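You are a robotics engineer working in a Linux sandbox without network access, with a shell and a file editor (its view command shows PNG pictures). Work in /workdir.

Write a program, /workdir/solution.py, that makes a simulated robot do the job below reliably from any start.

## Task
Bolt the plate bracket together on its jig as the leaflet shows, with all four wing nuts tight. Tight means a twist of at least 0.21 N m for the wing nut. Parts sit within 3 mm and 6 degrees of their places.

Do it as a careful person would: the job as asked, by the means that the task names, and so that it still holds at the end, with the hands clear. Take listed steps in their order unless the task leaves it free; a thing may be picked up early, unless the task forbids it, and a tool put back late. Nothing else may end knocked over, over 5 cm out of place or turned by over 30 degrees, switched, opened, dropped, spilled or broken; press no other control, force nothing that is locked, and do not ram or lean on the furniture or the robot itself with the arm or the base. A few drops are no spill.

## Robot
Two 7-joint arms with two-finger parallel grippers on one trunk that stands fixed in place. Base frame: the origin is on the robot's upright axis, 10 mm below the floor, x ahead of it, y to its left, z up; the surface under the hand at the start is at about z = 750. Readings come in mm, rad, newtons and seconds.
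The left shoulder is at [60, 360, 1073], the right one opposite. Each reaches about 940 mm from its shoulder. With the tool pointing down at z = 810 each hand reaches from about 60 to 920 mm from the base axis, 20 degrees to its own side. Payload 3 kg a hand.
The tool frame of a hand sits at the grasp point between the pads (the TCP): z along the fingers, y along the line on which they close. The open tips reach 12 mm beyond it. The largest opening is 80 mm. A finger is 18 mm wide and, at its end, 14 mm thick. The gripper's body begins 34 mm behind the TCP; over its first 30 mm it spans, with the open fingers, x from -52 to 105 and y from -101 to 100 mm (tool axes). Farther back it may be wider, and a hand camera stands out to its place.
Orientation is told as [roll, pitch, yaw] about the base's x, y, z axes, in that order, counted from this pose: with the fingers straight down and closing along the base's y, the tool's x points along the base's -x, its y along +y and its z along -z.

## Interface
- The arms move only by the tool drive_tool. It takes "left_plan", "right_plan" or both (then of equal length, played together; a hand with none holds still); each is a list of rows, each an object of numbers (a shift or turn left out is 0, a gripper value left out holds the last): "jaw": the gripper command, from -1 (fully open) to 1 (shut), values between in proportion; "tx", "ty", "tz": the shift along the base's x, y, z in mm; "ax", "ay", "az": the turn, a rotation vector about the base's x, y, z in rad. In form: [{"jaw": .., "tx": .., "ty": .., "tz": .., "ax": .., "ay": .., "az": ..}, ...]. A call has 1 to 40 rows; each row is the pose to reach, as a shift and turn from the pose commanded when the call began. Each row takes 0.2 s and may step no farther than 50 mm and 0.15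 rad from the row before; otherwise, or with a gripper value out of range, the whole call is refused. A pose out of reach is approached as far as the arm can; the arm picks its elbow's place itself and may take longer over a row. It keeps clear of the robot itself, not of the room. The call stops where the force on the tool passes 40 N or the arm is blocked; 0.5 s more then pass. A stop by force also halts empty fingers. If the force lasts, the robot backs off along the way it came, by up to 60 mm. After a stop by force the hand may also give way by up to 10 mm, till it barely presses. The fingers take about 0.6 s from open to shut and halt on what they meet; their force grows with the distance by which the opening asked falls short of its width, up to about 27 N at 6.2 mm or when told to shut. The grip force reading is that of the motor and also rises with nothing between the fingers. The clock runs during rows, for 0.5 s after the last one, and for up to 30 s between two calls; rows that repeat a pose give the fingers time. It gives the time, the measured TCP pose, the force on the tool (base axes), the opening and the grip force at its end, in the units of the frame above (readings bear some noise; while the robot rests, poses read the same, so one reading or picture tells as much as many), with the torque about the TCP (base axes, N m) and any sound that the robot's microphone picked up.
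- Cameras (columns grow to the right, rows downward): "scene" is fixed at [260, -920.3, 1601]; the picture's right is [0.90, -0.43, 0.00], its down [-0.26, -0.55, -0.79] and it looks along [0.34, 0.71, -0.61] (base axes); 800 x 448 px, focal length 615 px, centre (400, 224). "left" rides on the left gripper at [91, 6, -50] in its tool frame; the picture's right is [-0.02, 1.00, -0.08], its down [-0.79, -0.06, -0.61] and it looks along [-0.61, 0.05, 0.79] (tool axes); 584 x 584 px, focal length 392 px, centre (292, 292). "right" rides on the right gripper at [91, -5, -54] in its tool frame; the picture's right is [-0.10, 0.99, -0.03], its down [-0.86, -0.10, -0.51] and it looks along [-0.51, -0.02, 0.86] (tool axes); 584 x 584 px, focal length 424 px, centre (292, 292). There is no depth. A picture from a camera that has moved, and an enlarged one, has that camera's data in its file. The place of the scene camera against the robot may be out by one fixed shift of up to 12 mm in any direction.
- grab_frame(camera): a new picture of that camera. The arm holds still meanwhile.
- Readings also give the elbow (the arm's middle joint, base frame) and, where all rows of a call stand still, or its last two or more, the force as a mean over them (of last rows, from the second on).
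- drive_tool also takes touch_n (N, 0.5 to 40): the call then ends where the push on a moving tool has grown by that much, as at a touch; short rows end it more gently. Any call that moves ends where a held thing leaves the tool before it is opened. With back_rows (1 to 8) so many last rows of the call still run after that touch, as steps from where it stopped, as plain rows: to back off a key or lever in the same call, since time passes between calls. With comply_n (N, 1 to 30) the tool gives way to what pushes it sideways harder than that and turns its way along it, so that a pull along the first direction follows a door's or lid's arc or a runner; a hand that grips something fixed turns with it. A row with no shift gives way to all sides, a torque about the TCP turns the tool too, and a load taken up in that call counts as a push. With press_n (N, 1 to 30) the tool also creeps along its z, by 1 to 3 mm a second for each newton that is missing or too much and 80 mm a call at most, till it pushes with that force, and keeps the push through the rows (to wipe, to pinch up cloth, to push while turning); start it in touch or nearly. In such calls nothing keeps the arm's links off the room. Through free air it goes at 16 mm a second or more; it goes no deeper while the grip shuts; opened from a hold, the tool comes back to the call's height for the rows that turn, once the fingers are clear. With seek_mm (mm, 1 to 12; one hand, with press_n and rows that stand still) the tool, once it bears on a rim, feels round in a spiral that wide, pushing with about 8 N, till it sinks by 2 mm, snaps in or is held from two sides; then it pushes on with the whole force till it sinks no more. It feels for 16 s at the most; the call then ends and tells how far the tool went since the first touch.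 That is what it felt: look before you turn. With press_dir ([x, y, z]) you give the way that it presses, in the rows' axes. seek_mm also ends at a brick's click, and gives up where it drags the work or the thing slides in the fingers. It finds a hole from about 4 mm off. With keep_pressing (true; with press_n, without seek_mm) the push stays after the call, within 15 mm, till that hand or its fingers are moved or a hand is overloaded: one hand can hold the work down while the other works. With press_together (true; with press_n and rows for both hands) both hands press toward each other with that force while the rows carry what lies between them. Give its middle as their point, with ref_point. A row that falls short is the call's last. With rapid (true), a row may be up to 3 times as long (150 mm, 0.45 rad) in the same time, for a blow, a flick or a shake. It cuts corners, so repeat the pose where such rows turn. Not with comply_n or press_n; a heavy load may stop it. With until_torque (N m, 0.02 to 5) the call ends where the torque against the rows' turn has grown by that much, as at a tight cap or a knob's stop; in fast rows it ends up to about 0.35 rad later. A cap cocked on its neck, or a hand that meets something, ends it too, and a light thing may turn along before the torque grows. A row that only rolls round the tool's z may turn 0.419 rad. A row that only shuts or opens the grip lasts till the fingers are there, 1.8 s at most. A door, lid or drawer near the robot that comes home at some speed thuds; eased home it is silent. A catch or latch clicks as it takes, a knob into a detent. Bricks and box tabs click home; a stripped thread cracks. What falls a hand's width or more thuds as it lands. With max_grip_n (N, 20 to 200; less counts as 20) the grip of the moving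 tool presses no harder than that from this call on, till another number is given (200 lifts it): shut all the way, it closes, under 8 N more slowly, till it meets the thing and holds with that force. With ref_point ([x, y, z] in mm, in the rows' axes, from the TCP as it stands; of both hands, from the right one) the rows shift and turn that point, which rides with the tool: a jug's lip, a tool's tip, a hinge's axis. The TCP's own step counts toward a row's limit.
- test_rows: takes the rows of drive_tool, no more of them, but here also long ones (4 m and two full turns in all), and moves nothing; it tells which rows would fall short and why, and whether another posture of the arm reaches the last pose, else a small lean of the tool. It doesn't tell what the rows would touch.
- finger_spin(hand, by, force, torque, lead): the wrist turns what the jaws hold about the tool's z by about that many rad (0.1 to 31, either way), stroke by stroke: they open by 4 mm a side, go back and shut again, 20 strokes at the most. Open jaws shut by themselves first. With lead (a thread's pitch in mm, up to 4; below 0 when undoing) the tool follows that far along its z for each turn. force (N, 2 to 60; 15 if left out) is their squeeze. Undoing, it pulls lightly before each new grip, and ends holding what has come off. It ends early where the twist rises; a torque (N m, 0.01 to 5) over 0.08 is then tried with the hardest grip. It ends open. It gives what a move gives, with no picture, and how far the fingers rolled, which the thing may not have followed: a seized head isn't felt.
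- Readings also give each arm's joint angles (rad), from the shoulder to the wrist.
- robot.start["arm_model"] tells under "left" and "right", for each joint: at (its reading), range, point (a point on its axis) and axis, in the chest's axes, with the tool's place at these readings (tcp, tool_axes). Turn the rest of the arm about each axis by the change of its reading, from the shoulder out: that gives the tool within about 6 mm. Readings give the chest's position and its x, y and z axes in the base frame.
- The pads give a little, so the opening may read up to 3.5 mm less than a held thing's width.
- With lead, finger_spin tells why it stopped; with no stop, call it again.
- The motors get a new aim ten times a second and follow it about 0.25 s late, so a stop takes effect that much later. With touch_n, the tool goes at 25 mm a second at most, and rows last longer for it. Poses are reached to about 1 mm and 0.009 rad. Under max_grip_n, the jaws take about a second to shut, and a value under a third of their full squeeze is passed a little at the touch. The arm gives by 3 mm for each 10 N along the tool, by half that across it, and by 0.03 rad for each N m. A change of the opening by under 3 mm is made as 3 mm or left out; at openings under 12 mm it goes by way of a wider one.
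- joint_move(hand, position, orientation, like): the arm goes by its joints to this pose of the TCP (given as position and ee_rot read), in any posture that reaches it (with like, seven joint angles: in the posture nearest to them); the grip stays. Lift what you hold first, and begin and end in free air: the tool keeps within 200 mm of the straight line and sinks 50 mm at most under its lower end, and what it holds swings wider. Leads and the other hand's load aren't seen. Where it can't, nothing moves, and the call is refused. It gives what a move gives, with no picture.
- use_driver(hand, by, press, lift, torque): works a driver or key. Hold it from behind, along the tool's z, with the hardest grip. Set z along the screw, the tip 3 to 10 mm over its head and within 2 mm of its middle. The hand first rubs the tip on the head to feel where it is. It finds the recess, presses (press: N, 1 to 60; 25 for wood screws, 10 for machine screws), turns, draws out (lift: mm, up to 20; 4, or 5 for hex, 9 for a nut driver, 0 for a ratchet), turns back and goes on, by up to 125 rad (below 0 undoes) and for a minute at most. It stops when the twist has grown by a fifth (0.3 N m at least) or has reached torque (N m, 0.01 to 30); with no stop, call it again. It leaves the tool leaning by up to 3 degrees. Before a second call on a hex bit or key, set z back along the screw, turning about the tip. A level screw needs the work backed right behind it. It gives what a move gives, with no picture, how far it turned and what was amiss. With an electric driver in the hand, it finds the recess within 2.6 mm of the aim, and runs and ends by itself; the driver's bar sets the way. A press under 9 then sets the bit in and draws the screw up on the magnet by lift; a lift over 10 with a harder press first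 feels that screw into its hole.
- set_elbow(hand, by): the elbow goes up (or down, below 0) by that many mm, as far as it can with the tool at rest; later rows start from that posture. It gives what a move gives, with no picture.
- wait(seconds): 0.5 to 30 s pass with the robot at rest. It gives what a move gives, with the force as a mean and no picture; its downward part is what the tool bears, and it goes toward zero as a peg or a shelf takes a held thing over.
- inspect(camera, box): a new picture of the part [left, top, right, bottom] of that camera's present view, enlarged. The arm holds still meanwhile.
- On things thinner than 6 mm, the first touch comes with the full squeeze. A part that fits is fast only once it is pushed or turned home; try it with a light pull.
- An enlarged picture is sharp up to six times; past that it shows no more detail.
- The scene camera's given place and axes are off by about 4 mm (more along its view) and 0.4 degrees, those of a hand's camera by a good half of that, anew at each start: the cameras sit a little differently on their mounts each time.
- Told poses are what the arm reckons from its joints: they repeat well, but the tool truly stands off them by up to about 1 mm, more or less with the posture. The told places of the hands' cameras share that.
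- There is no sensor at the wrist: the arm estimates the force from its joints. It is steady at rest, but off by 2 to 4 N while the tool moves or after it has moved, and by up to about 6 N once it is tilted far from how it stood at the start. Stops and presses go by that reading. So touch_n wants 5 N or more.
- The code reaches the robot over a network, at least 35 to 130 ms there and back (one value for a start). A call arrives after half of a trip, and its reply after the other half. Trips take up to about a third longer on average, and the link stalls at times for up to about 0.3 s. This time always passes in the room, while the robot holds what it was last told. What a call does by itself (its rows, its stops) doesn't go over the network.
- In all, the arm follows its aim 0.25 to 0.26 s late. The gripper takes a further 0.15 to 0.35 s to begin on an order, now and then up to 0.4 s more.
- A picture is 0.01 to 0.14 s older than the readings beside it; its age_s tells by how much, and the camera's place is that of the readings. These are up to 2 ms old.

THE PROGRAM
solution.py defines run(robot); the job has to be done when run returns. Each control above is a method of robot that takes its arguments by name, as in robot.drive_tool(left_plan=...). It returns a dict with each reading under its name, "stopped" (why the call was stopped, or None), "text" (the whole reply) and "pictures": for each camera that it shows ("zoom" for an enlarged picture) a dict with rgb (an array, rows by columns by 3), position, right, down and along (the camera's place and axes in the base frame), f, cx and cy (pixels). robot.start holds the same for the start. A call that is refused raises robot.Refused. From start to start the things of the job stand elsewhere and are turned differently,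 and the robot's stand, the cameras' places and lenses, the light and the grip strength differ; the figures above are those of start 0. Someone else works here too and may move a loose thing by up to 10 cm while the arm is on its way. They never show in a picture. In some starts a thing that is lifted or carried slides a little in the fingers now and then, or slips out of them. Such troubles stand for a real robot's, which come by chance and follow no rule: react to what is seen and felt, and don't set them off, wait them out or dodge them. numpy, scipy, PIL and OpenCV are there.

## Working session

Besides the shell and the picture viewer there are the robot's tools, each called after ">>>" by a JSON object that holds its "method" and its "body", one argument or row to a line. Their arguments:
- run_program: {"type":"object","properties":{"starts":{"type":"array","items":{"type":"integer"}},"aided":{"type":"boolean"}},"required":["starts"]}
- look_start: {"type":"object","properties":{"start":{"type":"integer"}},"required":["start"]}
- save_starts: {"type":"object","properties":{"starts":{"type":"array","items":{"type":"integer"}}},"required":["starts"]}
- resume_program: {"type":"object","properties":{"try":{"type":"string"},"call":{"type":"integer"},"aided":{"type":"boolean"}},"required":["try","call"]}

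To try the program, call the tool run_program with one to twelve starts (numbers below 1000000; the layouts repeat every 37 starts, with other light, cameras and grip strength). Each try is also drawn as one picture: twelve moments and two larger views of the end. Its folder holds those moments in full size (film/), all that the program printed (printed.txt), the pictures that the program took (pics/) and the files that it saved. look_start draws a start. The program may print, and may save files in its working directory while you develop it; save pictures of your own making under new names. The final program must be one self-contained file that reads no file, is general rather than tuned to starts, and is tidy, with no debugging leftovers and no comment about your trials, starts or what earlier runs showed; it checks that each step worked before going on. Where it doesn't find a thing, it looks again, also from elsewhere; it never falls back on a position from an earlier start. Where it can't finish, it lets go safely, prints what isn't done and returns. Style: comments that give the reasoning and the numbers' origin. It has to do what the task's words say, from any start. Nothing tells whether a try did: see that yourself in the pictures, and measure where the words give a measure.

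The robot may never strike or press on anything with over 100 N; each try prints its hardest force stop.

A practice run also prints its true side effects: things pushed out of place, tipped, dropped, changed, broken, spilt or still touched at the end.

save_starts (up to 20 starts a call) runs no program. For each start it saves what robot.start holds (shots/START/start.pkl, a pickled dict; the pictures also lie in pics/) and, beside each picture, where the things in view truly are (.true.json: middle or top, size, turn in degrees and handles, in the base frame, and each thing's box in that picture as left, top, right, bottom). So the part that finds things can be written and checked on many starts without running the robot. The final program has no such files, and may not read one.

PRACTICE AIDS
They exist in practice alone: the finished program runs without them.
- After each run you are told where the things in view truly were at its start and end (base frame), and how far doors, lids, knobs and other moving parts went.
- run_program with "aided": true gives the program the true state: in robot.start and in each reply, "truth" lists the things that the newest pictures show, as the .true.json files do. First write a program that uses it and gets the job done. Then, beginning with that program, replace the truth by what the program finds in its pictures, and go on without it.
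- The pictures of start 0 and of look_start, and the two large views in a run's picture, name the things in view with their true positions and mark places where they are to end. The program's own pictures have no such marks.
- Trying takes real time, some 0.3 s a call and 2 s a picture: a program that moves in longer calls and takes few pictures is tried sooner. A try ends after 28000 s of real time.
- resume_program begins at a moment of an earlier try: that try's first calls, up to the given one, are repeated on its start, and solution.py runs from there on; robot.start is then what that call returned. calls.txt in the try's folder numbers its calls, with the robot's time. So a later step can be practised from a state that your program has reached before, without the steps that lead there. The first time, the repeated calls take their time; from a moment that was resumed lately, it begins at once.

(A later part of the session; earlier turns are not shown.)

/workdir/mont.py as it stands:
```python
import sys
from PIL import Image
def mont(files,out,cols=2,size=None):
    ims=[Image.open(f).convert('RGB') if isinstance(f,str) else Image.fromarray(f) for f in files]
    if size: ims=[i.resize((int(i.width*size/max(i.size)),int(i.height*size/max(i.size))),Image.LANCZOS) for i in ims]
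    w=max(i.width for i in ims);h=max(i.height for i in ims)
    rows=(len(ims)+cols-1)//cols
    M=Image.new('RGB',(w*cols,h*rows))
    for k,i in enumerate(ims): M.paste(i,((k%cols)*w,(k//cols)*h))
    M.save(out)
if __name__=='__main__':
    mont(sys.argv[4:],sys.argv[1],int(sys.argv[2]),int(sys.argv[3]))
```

```bash
cd /workdir && cat src/i_job.py src/j_run.py
```

```text
# ---------------------------------------------------------------------------
# Handling the parts.
# ---------------------------------------------------------------------------

TOUCH = 8.0  # N; the force estimate drifts by up to 4 N in a move
STRADDLE = 14.0  # an opening just wider than a nut's hub
BACKLASH = 26 * DEG  # fingers that straddle the wings turn so far before their edges meet them
TWIST = 0.45  # N m; the task asks for 0.21, and the estimate is off by up to 0.2


def seated(kind, pose, seat):
    """Whether a part is on its seat. A nut may be anywhere on its bolt's end, and is given the benefit
    of the doubt: beside the bolt it would be 9.5 mm off, and taken up again it would lift the bracket."""
    off = inverse(seat) @ pose
    aside, above, lean = (6, 7, 12) if kind is NUT else (2.5, 2, 2) if kind in SHEETS else (3.5, 2, 5)
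    return (np.linalg.norm(off[:2, 3]) < aside and -2 < off[2, 3] < above and abs(off[2, 2]) > np.cos(lean * DEG)
            and (kind not in SHEETS or abs(off[1, 0]) < 2 * DEG))


class Fitter(Lookout):
    def lower(self, arm, pose, guarded=14.0):
        """Go down to a pose, feeling for a touch on the last part. Gives by how much it fell short."""
        above = shift(0, 0, guarded) @ pose
        if arm.aim[2, 3] > above[2, 3] + 1 and (stopped := arm.drive([above], stride=25, rest=1)):
            raise Setback(f"the {arm.side} arm was stopped on its way down: {stopped}")
        # The force estimate may jump by itself; only a real touch comes again at the same height.
        height = np.inf
        while arm.pose[2, 3] < height - 1 and arm.pose[2, 3] > pose[2, 3] + 0.7:
            height = arm.pose[2, 3]
            if not arm.drive([pose], stride=3.5, rest=1, touch_n=TOUCH) or self.lost(arm):
                break
        return arm.pose[2, 3] - pose[2, 3]

    def rise(self, arm):
        """Straight up, slowly while the fingers are beside other things."""
        top = self.aloft(arm, arm.aim)
        steps = [shift(0, 0, lift) @ arm.aim for lift in (3, 9, 20) if arm.aim[2, 3] + lift < top[2, 3]]
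        if stopped := arm.drive(steps + [top], stride=25, rest=1):
            raise Setback(f"the {arm.side} arm was stopped on its way up: {stopped}")
        if np.abs(arm.error(top) / AIM_STEP).max() > 1.7:  # a search for a hole leaves the commanded pose elsewhere
            arm.aim = arm.pose

    @staticmethod
    def lost(arm):
        return arm.load and arm.width < arm.grip.width - 4.5  # the pads give by up to 3.5 mm

    def check_place(self, arm, part):
        """Someone may have moved the part while the arm was on its way."""
        view = self.close_up(arm, apply(part.pose, part.shape.corners), 10)
        pose, support = fit([view], part.shape, part.pose, (1, 1, 1, 0.02, 0.02, 0.02), 1.5)
        if support < HINTED or np.linalg.norm(apply(pose, part.shape.middle) - part.middle) > 2:
            raise Setback(f"the {part.kind.name} isn't as it was seen")

    def pick(self, part, grip):
        arm, name = grip.arm, part.kind.name
        part.failed_grips.append(grip.tool)  # so that a second try is made another way
        self.travel(arm, grip.tool, grip.opening)
        self.check_place(arm, part)
        if self.lower(arm, grip.tool) > 2.5:
            raise Setback(f"the fingers met something on their way to the {name}")
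        arm.set_opening(0)
        hold = inverse(arm.pose) @ part.pose
        hold[1, 3] = (inverse(grip.tool) @ part.pose)[1, 3]  # the fingers have centred it
        # A nut that is taken by one wing swivels till the pads span about 10 mm, which is good enough to shift it.
        least = 6 if part.kind is NUT and grip.width < 20 else grip.width - 4
        # No part weighs 6 N: what pulls harder than that is fast on the board.
        if (not least < arm.width < grip.width + 1.5
                or arm.drive([shift(0, 0, 6) @ arm.aim], stride=3, rest=1) or arm.force[2] < -6):
            arm.set_opening(grip.opening)
            raise Setback(f"the fingers didn't take the {name} as planned")
        arm.load, arm.grip, arm.hold = part, grip._replace(width=min(grip.width, arm.width + 2)), hold
        self.rise(arm)

    def nudge(self, part, arm, tool, way, press):
        """Push or drag a part with the shut fingers. Where it ends up is looked for afresh."""
        self.travel(arm, tool, 0)
        if self.lower(arm, tool) > 2.5:
            raise Setback(f"the fingers met something on their way to the {part.kind.name}")
        arm.drive([tool] * 3 + [shift(way) @ tool], stride=4, **({"press_n": press} if press else {"touch_n": TOUCH}))
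        arm.aim = arm.pose
        part.pose = shift((arm.pose - tool)[:3, 3]) @ part.pose
        self.bench.strike(part)
        arm.drive([shift(2 * UP - 3 * unit(way) * (not press)) @ arm.aim], rest=1)
        self.rise(arm)

    def check_hold(self, arm, also=()):
        """See how the part sits in the fingers. Gives the picture and how far (mm) it has slid."""
        part = arm.load
        if self.lost(arm):
            raise Setback(f"the {part.kind.name} has slipped")
        view = arm.look(np.vstack([apply(arm.pose @ arm.hold, part.shape.corners), *also]), 7)
        # In the tool's frame: the pads leave a part free to slide along them and to swing between them.
        inner = view.seen_from(arm.pose)
        hold, support = fit([inner], part.shape, arm.hold, (0.4, 0.4, 0.5, 0.02, 0.03, 0.1), 1.2)
        if support < 0.65:
            guesses = [about((0, 0, 6), turn(0, angle, 0)) @ arm.hold for angle in np.linspace(-0.4, 0.4, 17)]
            other = search([inner], part.shape, guesses, grid(8, 0.7, (0, 2)), (2, 0.4, 2, 0.05, 0.1, 0.2), 0.7, 8)
            if other[1] > support + 0.08:
                hold, support = other
        if support < HINTED:
            raise Setback(f"the {part.kind.name} isn't seen in the fingers")
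        slid = np.linalg.norm((hold - arm.hold)[:3, 3]) + 20 * np.linalg.norm((hold - arm.hold)[:3, 2])
        arm.hold = hold
        return view, slid

    def let_go(self, arm):
        arm.load.pose = arm.pose @ arm.hold
        arm.set_opening(max(16, arm.grip.width + 2 * PLAY))
        arm.load = None
        self.rise(arm)

    def set_down(self, planner, arm, use):
        """Set the held part down at a free place, and see how it comes to rest."""
        part, guarded = arm.load, 14
        if part.kind in SHEETS:  # taken by one end it may hang down, and must be lifted higher
            with contextlib.suppress(Setback):
                self.check_hold(arm)
        for step in range(2):  # plan again once it is known how the part sits in the fingers
            tool = planner.release(arm.grip, arm.hold, use)[1]
            if tool is None and use == STAND:
                return self.set_down(planner, arm, SHIFT)
            tool = arm.grip.tool if tool is None else tool
            if step == 0 or np.abs(arm.error(self.aloft(arm, tool)) / AIM_STEP).max() > 5:
                self.travel(arm, tool)
            if step == 0:
                try:
                    self.check_hold(arm)
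                except Setback:  # however it hangs there, the touch tells when it is down
                    guarded = 45
        self.lower(arm, tool, guarded)
        self.let_go(arm)
        part.staged, part.failed_grips = True, []
        if part.kind not in SHEETS:
            seen = self.bench.identify(arm.look(part.middle, 40), part.middle, [part.kind])
            if not seen:
                self.bench.strike(part)
                raise Setback(f"the {part.kind.name} isn't where it was let go")
            self.bench.settle(part, seen.pose)
            part.eye = seen.eye

    def seat_for(self, arm, seat):
        """A seat's pose as this arm reckons it: on a socket, or on the line through all four."""
        y, z = seat[1:3, 3]
        if y in arm.stations:
            return arm.stations[y] @ shift(0, 0, z)
        stations = max((other.stations for other in (arm, *self.arms)), key=len)
        slope, middle = np.polyfit(list(stations), [pose[:3, 3] for pose in stations.values()], 1)
        return shift(middle) @ turn(0, 0, heading(slope) - np.pi / 2) @ seat

    def line_up(self, planner, arm):
        """Bring the part 2.5 mm over the socket or the bolts. Gives how far it then has to go down."""
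        kind = arm.load.kind
        tool = planner.release(arm.grip, arm.hold, FIT)[1]
        if tool is None:
            raise Setback(f"the {kind.name} can't be fitted as it is held")
        seat = self.seat_for(arm, planner.seat)
        planned = inverse(self.bench.board @ planner.seat) @ tool @ arm.hold
        entry = (SOCKET_TOP if kind is BOLT else SOCKET_FLOOR + BOLT_LENGTH) - planner.seat[2, 3] - planned[2, 3]
        self.travel(arm, tool)
        if kind is BOLT and (stopped := arm.drive([shift(0, 0, entry + 14) @ tool], stride=25, rest=2)):
            raise Setback(f"the {arm.side} arm was stopped over the socket: {stopped}")
        if kind in SHEETS:
            self.check_hold(arm)
        else:
            # In one picture of both, the camera's errors cancel.
            shape = {BOLT: SOCKET, NUT: BOLT_IN_WASHER}.get(kind, BOLT_TIP)
            guess = seat @ shift(0, 0, (0 if kind is BOLT else SOCKET_FLOOR) - planner.seat[2, 3])
            view, slid = self.check_hold(arm, [apply(guess, shape.corners)])
            if slid > 2.5:  # one picture can't tell well how far it slid along the line of sight
                raise Setback(f"the {kind.name} has slid in the fingers")
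            view.screens.append((kind.shape, arm.pose @ arm.hold))
            pose, support = search([view], shape, [guess], grid(2, 0.4), (0.7, 0.7, 0.3, 1e-3, 1e-3, 1e-3), 0.5)
            if support > HINTED:
                seat = shift(pose[:3, 3] - guess[:3, 3]) @ seat
        tool = within_reach(arm, seat @ planned @ inverse(arm.hold))[1]
        tool[:3, 3] += (seat @ planned)[:3, 3] - (tool @ arm.hold)[:3, 3]
        if not np.isfinite(arm.strain(tool) + crowding(planner.relief, tool, tool[None, :3, 3])):
            raise Setback(f"the {kind.name} can't be fitted as it is held")
        if stopped := arm.settle_at(shift(0, 0, entry + 2.5) @ tool):
            raise Setback(f"the {arm.side} arm was stopped over the jig: {stopped}")
        return entry + 2.5

    def insert(self, arm, way):
        """Lower the lined-up part by that many mm, feeling for the hole if it bears on a rim."""
        kind, goal = arm.load.kind, shift(0, 0, -way) @ arm.aim
        # A bolt's head on the socket's rim yields only a few newtons before it is at depth: aim lower.
        deeper = shift(0, 0, -1.5 if kind is BOLT else 0)
        for seek in (False, True):
            if not seek or arm.drive([arm.aim], rest=2, press_n=6, seek_mm=2.5):
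                self.lower(arm, deeper @ placed(arm.aim, np.r_[arm.aim[:2, 3], goal[2, 3]]), way + 10)
            # What is 4 mm down its bolts slides the rest of the way by itself.
            if self.lost(arm) or arm.pose[2, 3] - goal[2, 3] < max(1.5, way - 6.5):
                return self.let_go(arm)
        raise Setback(f"the {kind.name} didn't go down onto its seat")

    def start_nut(self, arm, seat):
        """Press the lined-up nut onto its bolt and turn it as far as the wrist goes, then spin
        it down to a turn or two short of its seat. A nut that clamps the light bracket before
        the others are on would let the hand tip it off their bolts."""
        nut = arm.load
        arm.drive([shift(0, 0, -4) @ arm.aim], stride=1, rest=1)  # 0.7 mm of lead-in; the rest gives 2.5 N
        angle = np.ptp(arm.roll_range) - 1.4
        arm.spin(angle, PITCH * angle / (2 * np.pi), 0.3)
        self.let_go(arm)
        nut.pose = placed(nut.pose, apply(seat, (0, 0, 4.9)))
        for _ in range(7):
            if self.stroke(arm, nut, seat, 0.4):
                break

    def stroke(self, arm, nut, seat, step):
        """Turn a nut on by half a turn, in rows of that many rad. Open fingers push against
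        its wings: pinched by their tips, it would slip at 0.2 N m. Gives whether it is tight."""
        def over_wings(roll):
            middle = np.r_[seat[:2, 3], max(nut.pose[2, 3], seat[2, 3]) + NUT.height + 3]
            tool = within_reach(arm, arm.posed(middle + FINGERTIP * UP, roll=roll))[1]
            tool = placed(tool, middle) @ shift(0, 0, -FINGERTIP)
            return tool @ turn(0, 0, wrap(heading(tool[:3, 0]) - heading(nut.pose[:3, 0]), np.pi))

        tool = over_wings(arm.wound_back + 0.2 - np.pi / 2)
        if np.linalg.norm((tool - arm.aim)[:2, 3]) > 3:
            self.travel(arm, tool, STRADDLE)
        arm.spin(arm.roll - arm.attitude(tool)[1], opening=STRADDLE)
        view = arm.look(apply(nut.pose, NUT.shape.corners), 10)
        guesses = [placed(yaw @ half, nut.pose[:3, 3]) for yaw in YAWS[:12] for half in (np.eye(4), turn(0, 0, 0.13))]
        pose, support = search([view], NUT.shape, guesses, grid(3, 0.6), (1, 1, 0.5, 0.02, 0.02, 0.1), 0.6)
        if support < HINTED:
            raise Setback("the wing nut isn't seen on its bolt")
        nut.pose = placed(turn(0, 0, heading(pose[:3, 0])), nut.pose[:3, 3])
        tool = over_wings(min(arm.attitude(tool)[1], arm.roll_range[1] - 0.35 - np.pi / 2))
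        if stopped := arm.settle_at(shift(0, 0, -9.5) @ tool, [tool, shift(0, 0, -4) @ tool]):  # 2 mm short of the hub
            raise Setback(f"the {arm.side} arm was stopped beside a wing nut: {stopped}")
        before = arm.roll
        tight = self.wrench(arm, max(before - np.pi - BACKLASH, arm.roll_range[0] + 0.4), step)
        turned = max(0, before - arm.roll - BACKLASH)
        nut.pose = shift(0, 0, -PITCH * turned / (2 * np.pi)) @ nut.pose @ turn(0, 0, -turned)
        eased = arm.aim @ turn(0, 0, -0.27)
        if arm.drive([eased, shift(0, 0, 10) @ eased], STRADDLE + 6, stride=5):  # the call ends as the wings come free
            arm.drive([shift(0, 0, 10) @ eased], STRADDLE + 6, stride=5)
        return tight

    @staticmethod
    def wrench(arm, end, step):
        """Roll on to an end, or till the nut bears the twist with the arm at rest. The twist grows
        by only 0.004 N m a degree, and it dips as the jaws give and close again: so go on in steps."""
        arm.idle_torques.append(arm.torque[2])
        arm.spin(arm.roll - end, 0, step, until_torque=TWIST)
        while not (tight := arm.torque[2] - np.mean(arm.idle_torques) > TWIST) and arm.roll > end + 0.05:
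            before = arm.roll
            if (stopped := arm.spin(0.1)) and arm.roll > before - 0.01:
                raise Setback(f"the {arm.side} arm was stopped turning a wing nut: {stopped}")
        return tight

    def fit(self, planner, arm):
        """Fit the held part. If one picture doesn't show it on its seat, it stays among the loose ones."""
        part, seat = arm.load, self.seat_for(arm, planner.seat)
        way = self.line_up(planner, arm)
        part.staged = True
        if part.kind is NUT:
            return self.start_nut(arm, seat)
        self.insert(arm, way)
        part.pose = seat @ turn(0, 0, heading((inverse(seat) @ part.pose)[:3, 0]))
        view = self.close_up(arm, apply(part.pose, part.shape.corners), 10)
        pose, support = fit([view], part.shape, part.pose, (0.5, 0.5, 3, 0.05, 0.05, 0.05), 3)
        if support > SEEN and seated(part.kind, pose, seat):
            self.note_fitted(part, planner.seat)

    def note_fitted(self, part, seat):
        part.seat = seat
        self.bench.loose.remove(part)
        self.bench.fitted.append(part)


# ---------------------------------------------------------------------------
# The job.
# ---------------------------------------------------------------------------

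def steps():
    """The leaflet's steps: each part's kind and its seat in the board's frame."""
    for y in STATIONS:
        yield BOLT, shift(0, y, SOCKET_FLOOR)
    z = SOCKET_TOP
    for kind in (PLATE, LINER, SPACER, PLATE, WASHER, NUT):
        for y in (0,) if kind in SHEETS else STATIONS:
            yield kind, shift(0, y, z)
        z += kind.height


class Job(Fitter):
    def __init__(self, robot):
        super().__init__(robot)
        self.troubles = (Setback, robot.Refused)
        self.tight = []
        self.touched = None  # a part that the fingers may have pushed
        self.nudges = 0  # since the last good grip; each goes farther than the one before

    def open_steps(self):
        return [(kind, seat) for kind, seat in steps()
                if not any(np.array_equal(part.seat, seat) for part in self.bench.fitted)]

    def arm_at(self, seat):
        """The nearest arm that has measured a seat."""
        arms = [arm for arm in self.arms if seat[1, 3] in arm.stations or len(arm.stations) == len(STATIONS)]
        return min(arms, key=lambda arm: np.linalg.norm(apply(self.bench.board, seat[:3, 3]) - arm.shoulder))

    def plan(self, part, arms, others=None):
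        """A planner for a part and its best move: a part that isn't wanted now is only shifted."""
        kind, seat = self.open_steps()[0]
        planner = Planner(self.bench, self.arms, part, seat, others)
        return planner, planner.move(arms, (FIT, STAND, SHIFT) if part.kind is kind else (SHIFT,))

    def candidates(self, kind):
        """Groups of parts that may be moved next, the most urgent first: what has fallen
        onto the jig, the parts of the wanted kind, and what keeps the fingers from those."""
        loose = self.bench.loose
        wanted = [part for part in loose if part.kind is kind]
        yield [part for part in loose if self.bench.on_jig(part) and part.kind in SHEETS]
        yield [part for part in loose if self.bench.on_jig(part)]
        yield [part for part in wanted if part.staged]
        yield wanted
        for part in wanted:
            if self.plan(part, self.arms, self.bench.fitted)[1].grip:
                gaps = {other: np.linalg.norm(apply(other.pose, other.shape.points) - part.middle, axis=1).min()
                        for other in loose if other is not part}
                yield from ([other] for other in sorted(gaps, key=gaps.get) if gaps[other] < 60)

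    def choose(self, kind, seat):
        """The part to look at closely and move next, and the arm for that."""
        for parts in self.candidates(kind):
            for part in parts:
                if part.kind is kind and np.linalg.norm((part.pose - self.bench.board @ seat)[:3, 3]) < 8:
                    return part, self.arm_at(seat)
            moves = [move for move in (self.plan(part, self.arms)[1] for part in parts) if move.grip]
            if moves:
                move = min(moves, key=lambda move: move.cost + np.linalg.norm((move.part.pose - self.bench.board)[:2, 3]) / 999)
                return move.part, move.grip.arm
            for part in parts:
                if not part.stuck:  # a closer look may still show a way to move it
                    return part, self.nearest_arm(part.middle)
        for part in [part for part in self.bench.loose if part.kind is kind]:
            self.bench.strike(part)  # so that it is looked for afresh
        raise Setback(f"no {kind.name} was found that can be taken")

    def advance(self):
        """Make one move toward the first open step: find a part, measure it, and fit it or set it down."""
        bench, (kind, seat) = self.bench, self.open_steps()[0]
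        if self.touched in bench.loose:
            with contextlib.suppress(Setback):
                self.locate(self.nearest_arm(self.touched.middle), self.touched)
        self.touched = None
        if not (bench.searched and any(part.kind is kind for part in bench.loose)):
            near = bench.last_loss
            self.survey(SHEETS, near)
            self.survey(SMALL_PARTS, near)
            bench.last_loss, bench.searched = near, True
        part, arm = self.choose(kind, seat)
        self.locate(arm, part)
        if part.kind is kind and seated(kind, part.pose, self.seat_for(arm, seat)):
            return self.note_fitted(part, seat)
        return self.handle(part, arm)

    def handle(self, part, arm):
        planner, move = self.plan(part, [arm])
        if move.grip is None:
            planner, move = self.plan(part, self.arms)
        self.touched = part
        if (move.grip is None or len(part.failed_grips) > 2) and (nudge := planner.nudge(25 * self.nudges)):
            self.nudges += 1
            self.nudge(part, *nudge)
            return self.check_jig(nudge.arm)
        if move.grip is None:
            part.stuck = True
            raise Setback(f"the {part.kind.name} can't be moved as it lies")
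        self.pick(part, move.grip)
        self.touched, self.nudges = None, 0
        if move.use == FIT:
            return self.fit(planner, move.grip.arm)
        return self.set_down(planner, move.grip.arm, move.use)

    def empty_hands(self):
        """After a setback: lift the hand clear and set down what it holds."""
        for arm in list(self.out):
            part, pose = arm.load, arm.pose
            self.rise(arm)
            if part and arm.width < 1:
                part.pose, arm.load = pose @ arm.hold, None
                seat = self.bench.board @ self.open_steps()[0][1]
                if np.linalg.norm((part.pose - seat)[:2, 3]) < 3:  # it may have fallen into place
                    part.pose = seat
                else:
                    self.bench.strike(part)
            if arm.load:
                self.set_down(Planner(self.bench, self.arms, part, self.open_steps()[0][1]), arm, SHIFT)

    def check_stack(self):
        """See that what can be knocked off the jig is still in place: the bolts till a plate
        is on them, and the nuts. What has come off counts as lost."""
        fitted = self.bench.fitted
        for part in [part for part in fitted if part.kind is NUT or len(fitted) <= BOLT.count]:
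            arm = self.arm_at(part.seat)
            pose = self.measure(arm, part.shape, part.pose, (3, 3, 2, 0.05, 0.05, 1.2 if part.kind is NUT else 0.2), part)
            if pose is not None and seated(part.kind, pose, self.seat_for(arm, part.seat)):
                part.pose = pose
            else:
                self.bench.strike(part)

    def slack_nuts(self):
        return [part for part in self.bench.fitted if part.kind is NUT and part not in self.tight]

    def tighten(self):
        """Tighten the next nut, from the middle outward. From its bolt's tip that takes six turns."""
        nut = min(self.slack_nuts(), key=lambda part: abs(part.seat[1, 3]))
        arm = self.arm_at(nut.seat)
        for _ in range(16):
            if self.stroke(arm, nut, self.seat_for(arm, nut.seat), 0.3):
                self.tight.append(nut)
                return
        raise Setback("a wing nut doesn't come tight")

    def work_left(self):
        return len(self.open_steps()) + NUT.count - sum(nut in self.bench.fitted for nut in self.tight)

    def persist(self, action, tries, done=lambda: True):
        """Repeat an action till it is done, recovering from its setbacks."""
        troubled = near_jig = False
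        for _ in range(tries):
            try:
                if troubled:
                    self.empty_hands()
                    if all(arm.jig_seen is not None for arm in self.arms):
                        self.check_jig(self.nearest_arm(self.bench.board[:3, 3]))
                if near_jig:
                    self.check_stack()
                troubled = near_jig = False
                action()
                if done():
                    return
            except self.troubles as trouble:
                print(f"Trying again: {trouble}.")
                troubled = True
                near_jig |= any(np.linalg.norm((arm.pose - self.bench.board)[:2, 3]) < 100 for arm in self.out)
        raise Setback("too many tries have failed")

    def work(self):
        self.persist(self.find_bench, 3)
        for _ in range(3):
            while left := self.work_left():
                self.persist(lambda: self.advance() if self.open_steps() else self.tighten(), 14,
                             lambda: self.work_left() < left)
            self.persist(self.check_stack, 3)
            if not self.work_left():
                return
        raise Setback("the wing nuts don't stay on")

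    def withdraw(self):
        self.empty_hands()
        for arm in list(self.out):
            self.park(arm)


def run(robot):
    job = Job(robot)
    try:
        job.work()
        print("The bracket is bolted together, with all four wing nuts tight.")
    except Setback as setback:
        unfitted = collections.Counter(kind.name for kind, _ in job.open_steps())
        print(f"Not finished: {setback}. Parts still to fit: {dict(unfitted)}. Wing nuts tight: {len(job.tight)} of 4.")
    for _ in range(3):
        with contextlib.suppress(*job.troubles):
            job.withdraw()
            break
```

```bash
cd /workdir && W=200 ./lg 034 115 198 236; echo; W=200 ./lg 034 47 125 150; Q=' ' ./tr 034 47 134 149
```

```text
200 identify -> [-180.3 -239.9 11.4 ] wing nut [-183.8 -243.9 0.41] t2.3 y57.2 [0.85]
200 TRIAL 90 s-17 w8/8.0 => 2
204 measure -> right [-182.5 -345.4 -0.78] t0.1 y75.2 [0.77]
209 lower -> 0.2 L [-182.5 -345.4 16.79] lean0 roll29
212 pick -> w 31.5 hold [-0.1 -0.0 17.01]
213 !! Trying the left arm fell short of a pose
216 check_hold -> [0.1 -0.3 -0.42] [0.4 0.4 0.03] [0.9]
218 lower -> 0.6 L [-19.9 -239.7 17.09] lean1 roll14
221 identify -> [-20.3 -239.9 9.35] wing nut [-19.9 -240.1 0.12] t0.5 y75.4 [0.82]
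225 measure -> left [-19.9 -239.9 -0.13] t0.4 y75.3 [0.74]
229 lower -> 0.6 L [-19.9 -239.8 16.73] lean0 roll14
232 pick -> w 31.5 hold [-0.3 -0.0 17.34]
233 !! Trying the left arm fell short of a pose
236 check_hold -> [0.1 -0.2 -0.38] [-0.0 -0.3 0.28] [0.93]

125 identify -> [-139.5 -240.2 11.05] wing nut [-138.5 -234.1 0.32] t2.3 y59.3 [0.79]
125 TRIAL 89 s17 w8/8.2 => 2
125 move -> stand up wing nut at [-199.6 -37.9 6.5 ] t89.5 y-128.4 cost 2.7 grip 0.0 L [-222.6 -38.7 13.02] lean14 roll17
130 measure -> left [-201.2 -39.5 5.76] t90.5 y-128.6 [0.88]
130 move -> stand up wing nut at [-201.2 -39.5 6.57] t90.5 y-128.6 cost 2.9 grip 0.0 L [-205.8 -17.6 14.37] lean14 roll-47
134 lower -> -0.0 L [-205.8 -17.6 14.37] lean14 roll-47
137 pick -> w 8.2 hold [-19.7 -3.3 12.97]
139 check_hold -> [-8.1 0.1 3.19] [1.0 -6.2 5.37] [0.57]
141 !! Trying the left arm fell short of a pose
143 !! Not finished: the left arm fell short of a pose. Parts still to fit: {'bolt': 4, 'plate': 2, 'liner': 1, 'spacer': 4, 'washer': 4, 'wing nut': 4}. Wing nuts tight: 0 of 4.
149 !! fitted 0 real 277 MB 371
134 281.7 l at [-206.1 -17.5 14.4] r-47 err [0.2 -0.1 0. ] [0.1 0. -0. ] F [-0.2 -0.5 2.9] -0.04 w 16.0 q [-0.1 0.6 0.4 2.4 -0.2 0.1 -0.8] 
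135 283.4 l at [-206.1 -17.6 14.4] r-47 err [0.2 -0. 0. ] [0.1 0. -0. ] F [-0.3 -0.6 2.8] -0.04 w 8.2 q [-0.1 0.6 0.4 2.4 -0.2 0.1 -0.8] 
136 284.6 l at [-205.8 -17.7 20. ] r-47 err [-0.1 0.1 0.4] [0.1 0. -0. ] F [0. -1. 1.6] -0.05 w 8.2 q [-0.1 0.6 0.4 2.4 -0.2 0.1 -0.8] 
137 286.6 l at [-206.7 -17.1 92.6] r-47 err [0.7 -0.5 0.7] [0.1 -0.1 0. ] F [1.2 -1.1 2.2] -0.01 w 8.2 q [-0.3 0.4 0.6 2.4 -0.1 0.3 -0.9] 
138 291.9 l at [-185.7 -346.4 106.3] r-143 err [0.6 -0.4 -0.3] [-0.1 0. -0.1] F [1.8 1.7 1.4] -0.62 w 8.2 q [1.8 1.1 -1.1 1.7 -1.1 -0. -0.8] 
141 302.7 l at [-188.5 95.5 127.8] r-11 err [13.6 250.7 -13.6] [-12.9 104.7 49.5] F [1.8 0.4 0.6] -0.28 w 8.2 q [-0.8 0.9 0.8 1.9 -2.7 -0.6 2.1] 
142 303.7 l at [-188.6 95.6 129.4] r-11 err [0.1 -0.1 0.3] [0. 0. 0.] F [1.6 0.3 0.8] -0.32 w 8.2 q [-0.8 0.9 0.8 1.9 -2.7 -0.6 2.1] 
143 306.3 l at [-176.1 -25. 112. ] r6 err [8. -124.2 -17.6] [20.5 2.2 9.1] F [0.9 -0.3 1.3] -0.08 w 8.2 q [0.4 0.6 -0.2 1.9 -2. -0.6 2.1] 
144 307.3 l at [-176.5 -24.4 111.9] r6 err [0.4 -0.6 0.1] [0. 0. 0.] F [0.6 -0.9 1.5] -0.06 w 8.2 q [0.4 0.6 -0.2 1.9 -2. -0.6 2.1] 
145 308.9 l at [-176.9 -34.8 108.5] r7 err [9.3 -114.5 -14.1] [19.1 2.8 8.7] F [2.3 1.1 1.3] -0.3 w 8.2 q [0.5 0.6 -0.3 2. -2. -0.6 2.1] 
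146 309.9 l at [-177.3 -34.4 108.2] r7 err [0.3 -0.4 0.3] [-0.1 0. -0. ] F [1.8 0.9 1.2] -0.24 w 8.2 q [0.5 0.6 -0.3 2. -2. -0.6 2.1] 
147 311.5 l at [-177.2 -39.3 107.7] r8 err [9.8 -110. -13.3] [18.3 3.1 8.4] F [1. 0.6 1. ] -0.13 w 8.2 q [0.6 0.6 -0.4 2. -2. -0.6 2.1] 
148 312.5 l at [-177.5 -39. 107.3] r8 err [0.2 -0.3 0.4] [-0.1 0. -0. ] F [1.5 0.5 0.8] -0.18 w 8.2 q [0.6 0.6 -0.4 2. -2. -0.6 2.1] 
149 314.0 l at [-178. -43.2 105.2] r8 err [10.7 -106.1 -10.8] [17.7 3.3 7.9] F [1.6 -0.6 0.5] -0.19 w 8.2 q [0.6 0.6 -0.4 2. -1.9 -0.6 2.1] 
```

```bash
cd /workdir && cat zdebug.py; cat build.sh lg tr; cat dev.py; cat ed.py
```

```text
# ---- development aids (not part of the final program) ----
import pickle, time, traceback, builtins, base64, zlib
np.set_printoptions(suppress=True, linewidth=220, precision=2)
class D: job=None; depth=0; n=0; calls=0; t0=time.time(); sim=0; log=None; last=None; views=[]; stop=None; drop={}; seed=0; loaded=None; fuse=0; state=None
def log(*a):
    if D.log is None: D.log=open('log.txt','w')
    builtins.print('%4d %6.1f'%(D.calls,D.sim),'  '*D.depth,*a,file=D.log,flush=True)
def print(*a):
    log('!!',*a)
    if not a[0].startswith('Trying'): builtins.print('[%d]'%D.calls,*a)
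def bd(p):
    q=inverse(D.job.bench.board)@p
    return '%s t%.1f y%.1f'%(q[:3,3],tilt(q)/DEG,heading(q[:,0])/DEG)
def tl(arm,p):
    l,r=arm.attitude(p);return '%s %s lean%.0f roll%.0f'%(arm.side[0].upper(),apply(inverse(D.job.bench.board),p[:3,3]),np.linalg.norm(l)/DEG,r/DEG)
def dbg(v,items,name=''):
    im=v.rgb.copy()
    for sh,pose in items:
        P,s,o=v.edge_offsets(sh,pose,0.3)
        for p,k in zip(v.project(P),o):
            cv2.circle(im,(int((p[0]-.5)*16),int((p[1]-.5)*16)),28,(0,255,0) if abs(k)<max(.22,.9*v.pixel_size(pose[:3,3])) else (255,0,0),-1,cv2.LINE_AA,4)
    cv2.putText(im,f'{v.call} {name}',(5,28),0,1,(255,0,255),2);cv2.imwrite(f'd{v.call:04d}.jpg',im[...,::-1])
class Spy:
    def __init__(s,r): D.rng=np.random.default_rng(int(abs(r.start['left_position'][0]*1000+sum(p['f'] for p in r.start['pictures'].values())*77))+D.seed);s.r=r;s.start=r.start;s.Refused=r.Refused
    def __getattr__(s,n):
        def f(**k):
            key='left_plan' if 'left_plan' in k else 'right_plan';arm=D.job and D.job.arms[key=='right_plan'];r=None
            if n=='drive_tool' and arm.load and set(k)=={key} and arm.width>1 and 'jaw' not in k[key][0]:
                if D.loaded is not arm.grip: D.loaded=arm.grip;D.fuse=D.rng.integers(3,32) if D.rng.random()<D.drop.get(arm.load.kind.name,0) else 9999
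                if D.fuse<len(k[key]) and 'start_nut' not in [e.name for e in traceback.extract_stack()]:
                    rows=k[key][:D.fuse+3];rows[max(0,D.fuse-2)]['jaw']=1-max(arm.width+12,20)/40;D.calls+=2;D.fuse=9999
                    s.r.drive_tool(**{key:rows});r=s.r.drive_tool(**{key:[{'jaw':1},{'jaw':1}]});r['stopped']='INJECTED'
                D.fuse-=len(k[key])
            if r is None: D.calls+=1;r=getattr(s.r,n)(**k)
            D.sim=r.get('time_s',D.sim)
            opts={a:b for a,b in k.items() if not a.endswith('_plan')}
            if n not in ('inspect','grab_frame') and (set(opts)-{'touch_n'} or r['stopped'] or 'sound' in r['text']):
                side=k.get('hand') or ('left' if 'left_plan' in k else 'right')
                log('.',n,opts,'F',r.get(side+'_wrist_force'),'T',r.get(side+'_torque'),'w',r.get(side+'_width'),'at',apply(inverse(D.job.bench.board),r.get(side+'_position',[0,0,0])),[l[:110] for l in r['text'].split('\n') if not l.startswith(('left_','right_','chest','time_s')) and 'joints allow' not in l] or '')
            return r
        return f
def spy(cls,name,after=None,before=None):
    f=getattr(cls,name)
    def g(*a,**k):
        if before: log(name,before(*a,**k))
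        D.depth+=1;t=time.process_time()
        try: r=f(*a,**k)
        finally: D.depth-=1
        if after:
            s=after(r,*a,**k)
            if s is not None: log(name,'->',s,'(%.1fs)'%(time.process_time()-t))
        return r
    setattr(cls,name,g)
_fit=fit
def fit(views,shape,guess,doubt,reach=2.0):
    r=_fit(views,shape,guess,doubt,reach)
    for v in views:
        if hasattr(v,'fits') and (len(views)>1 or r[1]>v.fits.get(id(shape),(0,0,-1))[2]): v.fits[id(shape)]=(shape,v.base@inverse(v.pose)@r[0],r[1])
    return r
def flush(keep=0):
    while len(D.views)>keep:
        v=D.views.pop(0);F=sorted(v.fits.values(),key=lambda e:-e[2]);v.screens=v.screens[:2]
        dbg(v,[e[:2] for k,e in enumerate(F) if k==0 or e[2]>.5],' '.join('%.2f'%e[2] for e in F))
        POSES[v.call]=(v.focal,v.centre,v.pose,[p for s,p in v.screens],[e[1] for e in F])
POSES={}
def _look(v,*a):
    v.call=D.calls;v.fits={};v.base=v.pose;D.views.append(v);flush(5)
def sup(): return [round(float(e[2]),2) for e in D.views[-1].fits.values()]
def mv(m): return 'none' if m.grip is None else '%s %s at %s cost %.2f grip %.2f %s'%(m.use,m.part.kind.name,bd(m.part.pose),m.cost,m.grip.cost,tl(m.grip.arm,m.grip.tool))
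def _hold(s,arm,*a): D.hold=arm.hold;return 'w %.1f'%arm.width
spy(Arm,'look',_look)
spy(Arm,'settle_at',lambda r,a,p,*v:'%s %s'%(a.error(p)[:3],a.error(p)[3:]/DEG))
spy(Bench,'identify',lambda r,b,v,p,k:'%s %s %s'%(apply(inverse(b.board),p),r and r.kind.name+' '+bd(r.pose),sup()))
spy(Bench,'identify_sheet',lambda r,*a:r and '%s %s %.2f'%(r.kind.name,bd(r.pose),r.support))
spy(Planner,'move',lambda r,*a:mv(r))
spy(Planner,'nudge',lambda r,*a:'none' if r is None else '%s %s way %s'%(tl(r.arm,r.tool),r.press,r.way@D.job.bench.board[:3,:3]))
spy(Lookout,'see_jig',lambda r,s,arm:'%s %s %s'%(arm.side,bd(r),sup()))
spy(Lookout,'measure',lambda r,s,arm,*a,**k:'%s %s %s'%(arm.side,None if r is None else bd(r),sup()))
spy(Lookout,'calibrate',lambda r,s,arm,*a:'%s %s %s'%(r,arm.correction[:3,3],rotvec(arm.correction)*1000))
spy(Lookout,'survey',lambda r,s,*a:[k.name for k in s.bench.missing(SHEETS+SMALL_PARTS)],lambda *a:'')
spy(Fitter,'pick',lambda r,s,p,g:'w %.1f hold %s'%(g.arm.width,g.arm.hold[:3,3]),lambda s,p,g:'')
spy(Fitter,'check_hold',lambda r,s,arm,*a:'%s %s %s'%(apply(arm.hold,arm.load.shape.middle)-apply(D.hold,arm.load.shape.middle),rotvec(arm.hold@inverse(D.hold))/DEG,sup()),_hold)
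spy(Fitter,'lower',lambda r,s,arm,p,*a:'%.2f %s'%(r,tl(arm,p)))
spy(Fitter,'line_up',lambda r,s,pl,arm:'part at %s %s'%(bd(arm.pose@arm.hold),sup()))
spy(Fitter,'fit',lambda r,*a:'%s %s'%([bd(e[1]) for e in D.views[-1].fits.values()],sup()))
spy(Fitter,'stroke',lambda r,s,arm,nut,*a:'%s seen %s %s now %s'%(r,[bd(e[1]) for e in D.views[-1].fits.values()],sup(),bd(nut.pose)))
spy(Fitter,'note_fitted',lambda r,s,p,seat:'%s %d real %.0f'%(p.kind.name,len(s.bench.fitted),time.time()-D.t0))
_drive=Arm.drive
def drive(arm,poses,*a,**k):
    s=arm.aim;r=_drive(arm,poses,*a,**k);e=arm.error(poses[-1]);B=inverse(D.job.bench.board)
    if not hasattr(D,'trace'): D.trace=open('trace.txt','w')
    builtins.print(D.calls,'%.1f'%D.sim,arm.side[0],'at',apply(B,arm.pose[:3,3]).round(1),'r%.0f'%(arm.attitude(arm.pose)[1]/DEG),'step',(poses[-1]-s)[:3,3].round(1),'err',e[:3].round(1),(e[3:]/DEG).round(1),'F',arm.force,arm.torque[2],'w',arm.width,'q',arm.joints.round(1),'STOP' if r else '',file=D.trace,flush=True)
    return r
Arm.drive=drive
KINDS={k.name:k for k in SHEETS+SMALL_PARTS}
def snapshot(j):
    b=j.bench;P=lambda L:[(p.kind.name,p.pose,p.support,(p.staged,p.seat)) for p in L]
    return dict(board=b.board,leaflet=b.fixtures[1][1],loose=P(b.loose),fitted=P(b.fitted),arms=[(a.correction,a.stations,a.aim,a.mount,a in j.out) for a in j.arms])
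def restore(j,s):
    j.bench=Bench(s['board'],s['leaflet'])
    for key in ('loose','fitted'):
        for n,pose,su,st in s[key]:
            p=Part(KINDS[n],pose,su);p.staged,p.seat=st if isinstance(st,tuple) else (st,list(_steps())[len(j.bench.fitted)][1] if key=='fitted' else None);getattr(j.bench,key).append(p)
    j.out=set();j.bench.searched=True
    for a,e in zip(j.arms,s['arms']):
        a.correction,a.stations,a.aim,a.mount,o=e
        a.easy_posture=[0.2,-0.1,0.1,2.2,0,1,0.3]
        if o: j.out.add(a)
STATES={}
def _choose(j,kind=NUT,seat=np.eye(4)):
    STATES[D.calls]=snapshot(j)
    if D.stop and D.stop(j,kind,seat): raise SystemExit
    return '%s %s'%(kind.name,seat[1:3,3])
spy(Job,'choose',None,_choose)
spy(Job,'tighten',None,_choose)
spy(Job,'check_stack',None,lambda *a:'')
spy(Job,'__init__',lambda r,j,*a:setattr(D,'job',j))
_run=run;_steps=steps
def run(robot):
    global steps
    if D.state:
        s=pickle.loads(zlib.decompress(base64.b64decode(D.state)));D.calls=s['call']
        def fb(j):
            restore(j,s)
            for arm in sorted(j.arms,key=lambda a:a not in j.out):
                j.go_to_see(arm, apply(j.bench.board, JIG.corners[4:8]), 290, angles=(24,));arm.overview=arm.aim;arm.jig_seen=j.see_jig(arm)
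        Fitter.find_bench=fb
    try: _run(Spy(robot))
    except SystemExit: pass
    except Exception: print(traceback.format_exc()[-330:])
    flush();pickle.dump((STATES,POSES),open('states.pkl','wb'))
    import resource;print('fitted',len(D.job.bench.fitted),'real %.0f'%(time.time()-D.t0),'MB',resource.getrusage(0).ru_maxrss//1024)
#!/bin/bash
# build.sh [final | TRY CALL] ; extra.py is appended to development builds
cd /workdir
if [ "$1" = final ]; then cat src/[a-y]_*.py > solution.py; else
cat src/[a-y]_*.py zdebug.py extra.py > solution.py
if [ -n "$1" ]; then python3 - $1 $2 >> solution.py <<'P'
import sys,pickle,zlib,base64
s=pickle.load(open(f'/workdir/runs/{sys.argv[1]}/states.pkl','rb'))[0][int(sys.argv[2])];s['call']=int(sys.argv[2])
print('D.state=%r'%base64.b64encode(zlib.compress(pickle.dumps(s))))
P
fi; fi
python3 -c "import solution" && wc -l solution.py
#!/bin/bash
# lg RUN START FROM TO [grep -v pattern]
awk -v a=$3 -v b=$4 '$1>=a&&$1<=b' /workdir/runs/$1_start$2/log.txt | grep -v "settle_at\|joint_move\|check_hold w\| pick $\|${5:-XXXX}" | sed -E 's/np.float64//g; s/ \([0-9.]+s\)$//; s/^ *([0-9]+) +[0-9.]+ /\1 /; s/ +/ /g; s/\[ /[/g; s/(\.[0-9])[0-9]+ /\1 /g; s/; the commanded pose.*//; s/drive_tool //' | cut -c1-${W:-170}
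#!/bin/bash
awk -v a=$3 -v b=$4 '$1>=a&&$1<=b' /workdir/runs/$1_start$2/trace.txt | sed -E "s/step \[[^]]*\] //; ${Q:-s/ q \[.*\]//;} s/ +/ /g; s/\[ /[/g"
from scipy.spatial import cKDTree
import glob,pickle,sys,json,time
exec(''.join(open(f).read() for f in sorted(glob.glob('/workdir/src/[a-y]_*.py'))))
from mont import mont
np.set_printoptions(suppress=True,linewidth=200,precision=3)
def draw(v,items,im=None):
    im=v.rgb.copy() if im is None else im
    for sh,pose in items:
        P,s,o=v.edge_offsets(sh,pose,0.3)
        for p,k in zip(v.project(P),o):
            cv2.circle(im,(int((p[0]-.5)*16),int((p[1]-.5)*16)),20,(0,255,0) if abs(k)<max(.22,.9*v.pixel_size(pose[:3,3])) else (255,0,0),-1,cv2.LINE_AA,4)
    return im
def plan_view(v,c,half,s=15,grid=5,frame=np.eye(4)):
    g=(np.arange(2*half*s)+.5)/s-half
    X,Y=np.meshgrid(g,-g)
    im=sample(v.rgb,v.project(apply(shift(c)@frame,np.stack([X,Y,0*X],-1))))
    ov=im.copy()
    if grid:
      for k in range(-(half//grid)*grid,half+1,grid):
        i=int((k+half)*s);cv2.line(ov,(i,0),(i,9999),(255,0,0));cv2.line(ov,(0,i),(9999,i),(255,0,0))
      im=cv2.addWeighted(im,.7,ov,.3,0)
      for k in range(-(half//grid)*grid,half+1,grid):
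        i=int((k+half)*s);cv2.putText(im,str(k),(i,10),0,.35,(255,255,0));cv2.putText(im,str(-k),(0,i),0,.35,(255,255,0))
    return im
def fitdims(views,make,x,pose,doubt,its=4,reach=0.5):
    x=np.array(x,float)
    pose,s=fit(views,make(x),pose,doubt,2.0)
    for it in range(its):
        sh=make(x);pose,s=fit(views,sh,pose,doubt,0.8)
        A=[];B=[]
        alts=[make(x+0.002*e) for e in np.eye(len(x))]
        for v in views:
            P,S,O=edge_equations(v,sh,pose,reach)
            Pl=apply(inverse(pose),P)
            cols=[np.sum(((al.points[cKDTree(al.points).query(Pl)[1]]-Pl)@pose[:3,:3].T).clip(-.004,.004)*S,1)/0.002 for al in alts]
            A.append(np.c_[S,np.cross(P-pose[:3,3],S),np.array(cols).T]);B.append(O)
        A=np.vstack(A);B=np.concatenate(B)
        d=np.linalg.solve(A.T@A+np.diag(1/np.r_[doubt,np.ones(len(x))]**2),A.T@B)
        x+=d[6:];pose=shift(d[:3])@about(pose[:3,3],turn(d[3:6]))@pose
    return x,pose,s
def mkview(t):
    return View(*t[:4],[(FINGER,p) for p in t[4]])
def load(n,run='010'):
    B,VS=pickle.load(open(f'runs/{run}_start{n}/V.pkl','rb'));return B,{k:mkview(t) for k,t in VS.items()}
import os
KINDS={k.name:k for k in SHEETS+SMALL_PARTS}
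class Run:
    def __init__(s,name):
        s.dir=glob.glob(f'/workdir/runs/{name}')[0];s.S,s.P=pickle.load(open(s.dir+'/states.pkl','rb'))
        s.files=sorted(glob.glob(s.dir+'/pics/*zoom*.png')+glob.glob(s.dir+'/pics/*zoom*.jpg'),key=lambda f:int(os.path.basename(f).split('_')[0]));s.calls=sorted(s.P)
    def view(s,c):
        f,ce,p,fi,_=s.P[c]
        return mkview((cv2.imread(s.files[s.calls.index(c)])[...,::-1].copy(),f,ce,p,fi))
    def bench(s,c):
        st=s.S[max(k for k in s.S if k<=c) if c>=min(s.S) else min(s.S)];b=Bench(st['board'],st['leaflet'])
        for key in ('loose','fitted'):
            for n,pose,su,sg in st[key]:
                p=Part(KINDS[n],pose,su);p.staged=sg[0] if isinstance(sg,tuple) else sg;getattr(b,key).append(p)
        s.B=b;return b
    def bd(s,p):
        q=inverse(s.B.board)@p
        return '%s t%.1f y%.1f'%(q[:3,3].round(1),tilt(q)/DEG,heading(q[:,2] if tilt(q)>1 else q[:,0])/DEG)
def arms(n=0):
    class R: start=pickle.load(open(f'/workdir/shots/{n}/start.pkl','rb'))
    A=[Arm(R,'left'),Arm(R,'right')]
    for a in A: a.stations=dict.fromkeys(STATIONS)
    return A
def rep(f,*pairs):
    f='/workdir/'+(f if '.' in f else 'src/'+f+'.py');s=open(f).read()
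    for a,b in zip(pairs[::2],pairs[1::2]):
        assert s.count(a)==1,(s.count(a),a)
        s=s.replace(a,b)
    open(f,'w').write(s)
def cut(f,a,b,new):
    """replace from a up to (not including) b"""
    f='/workdir/'+(f if '.' in f else 'src/'+f+'.py');s=open(f).read()
    assert s.count(a)==1,(s.count(a),a)
    i=s.index(a);j=s.index(b,i+1) if b else len(s)
    open(f,'w').write(s[:i]+new+s[j:])
```

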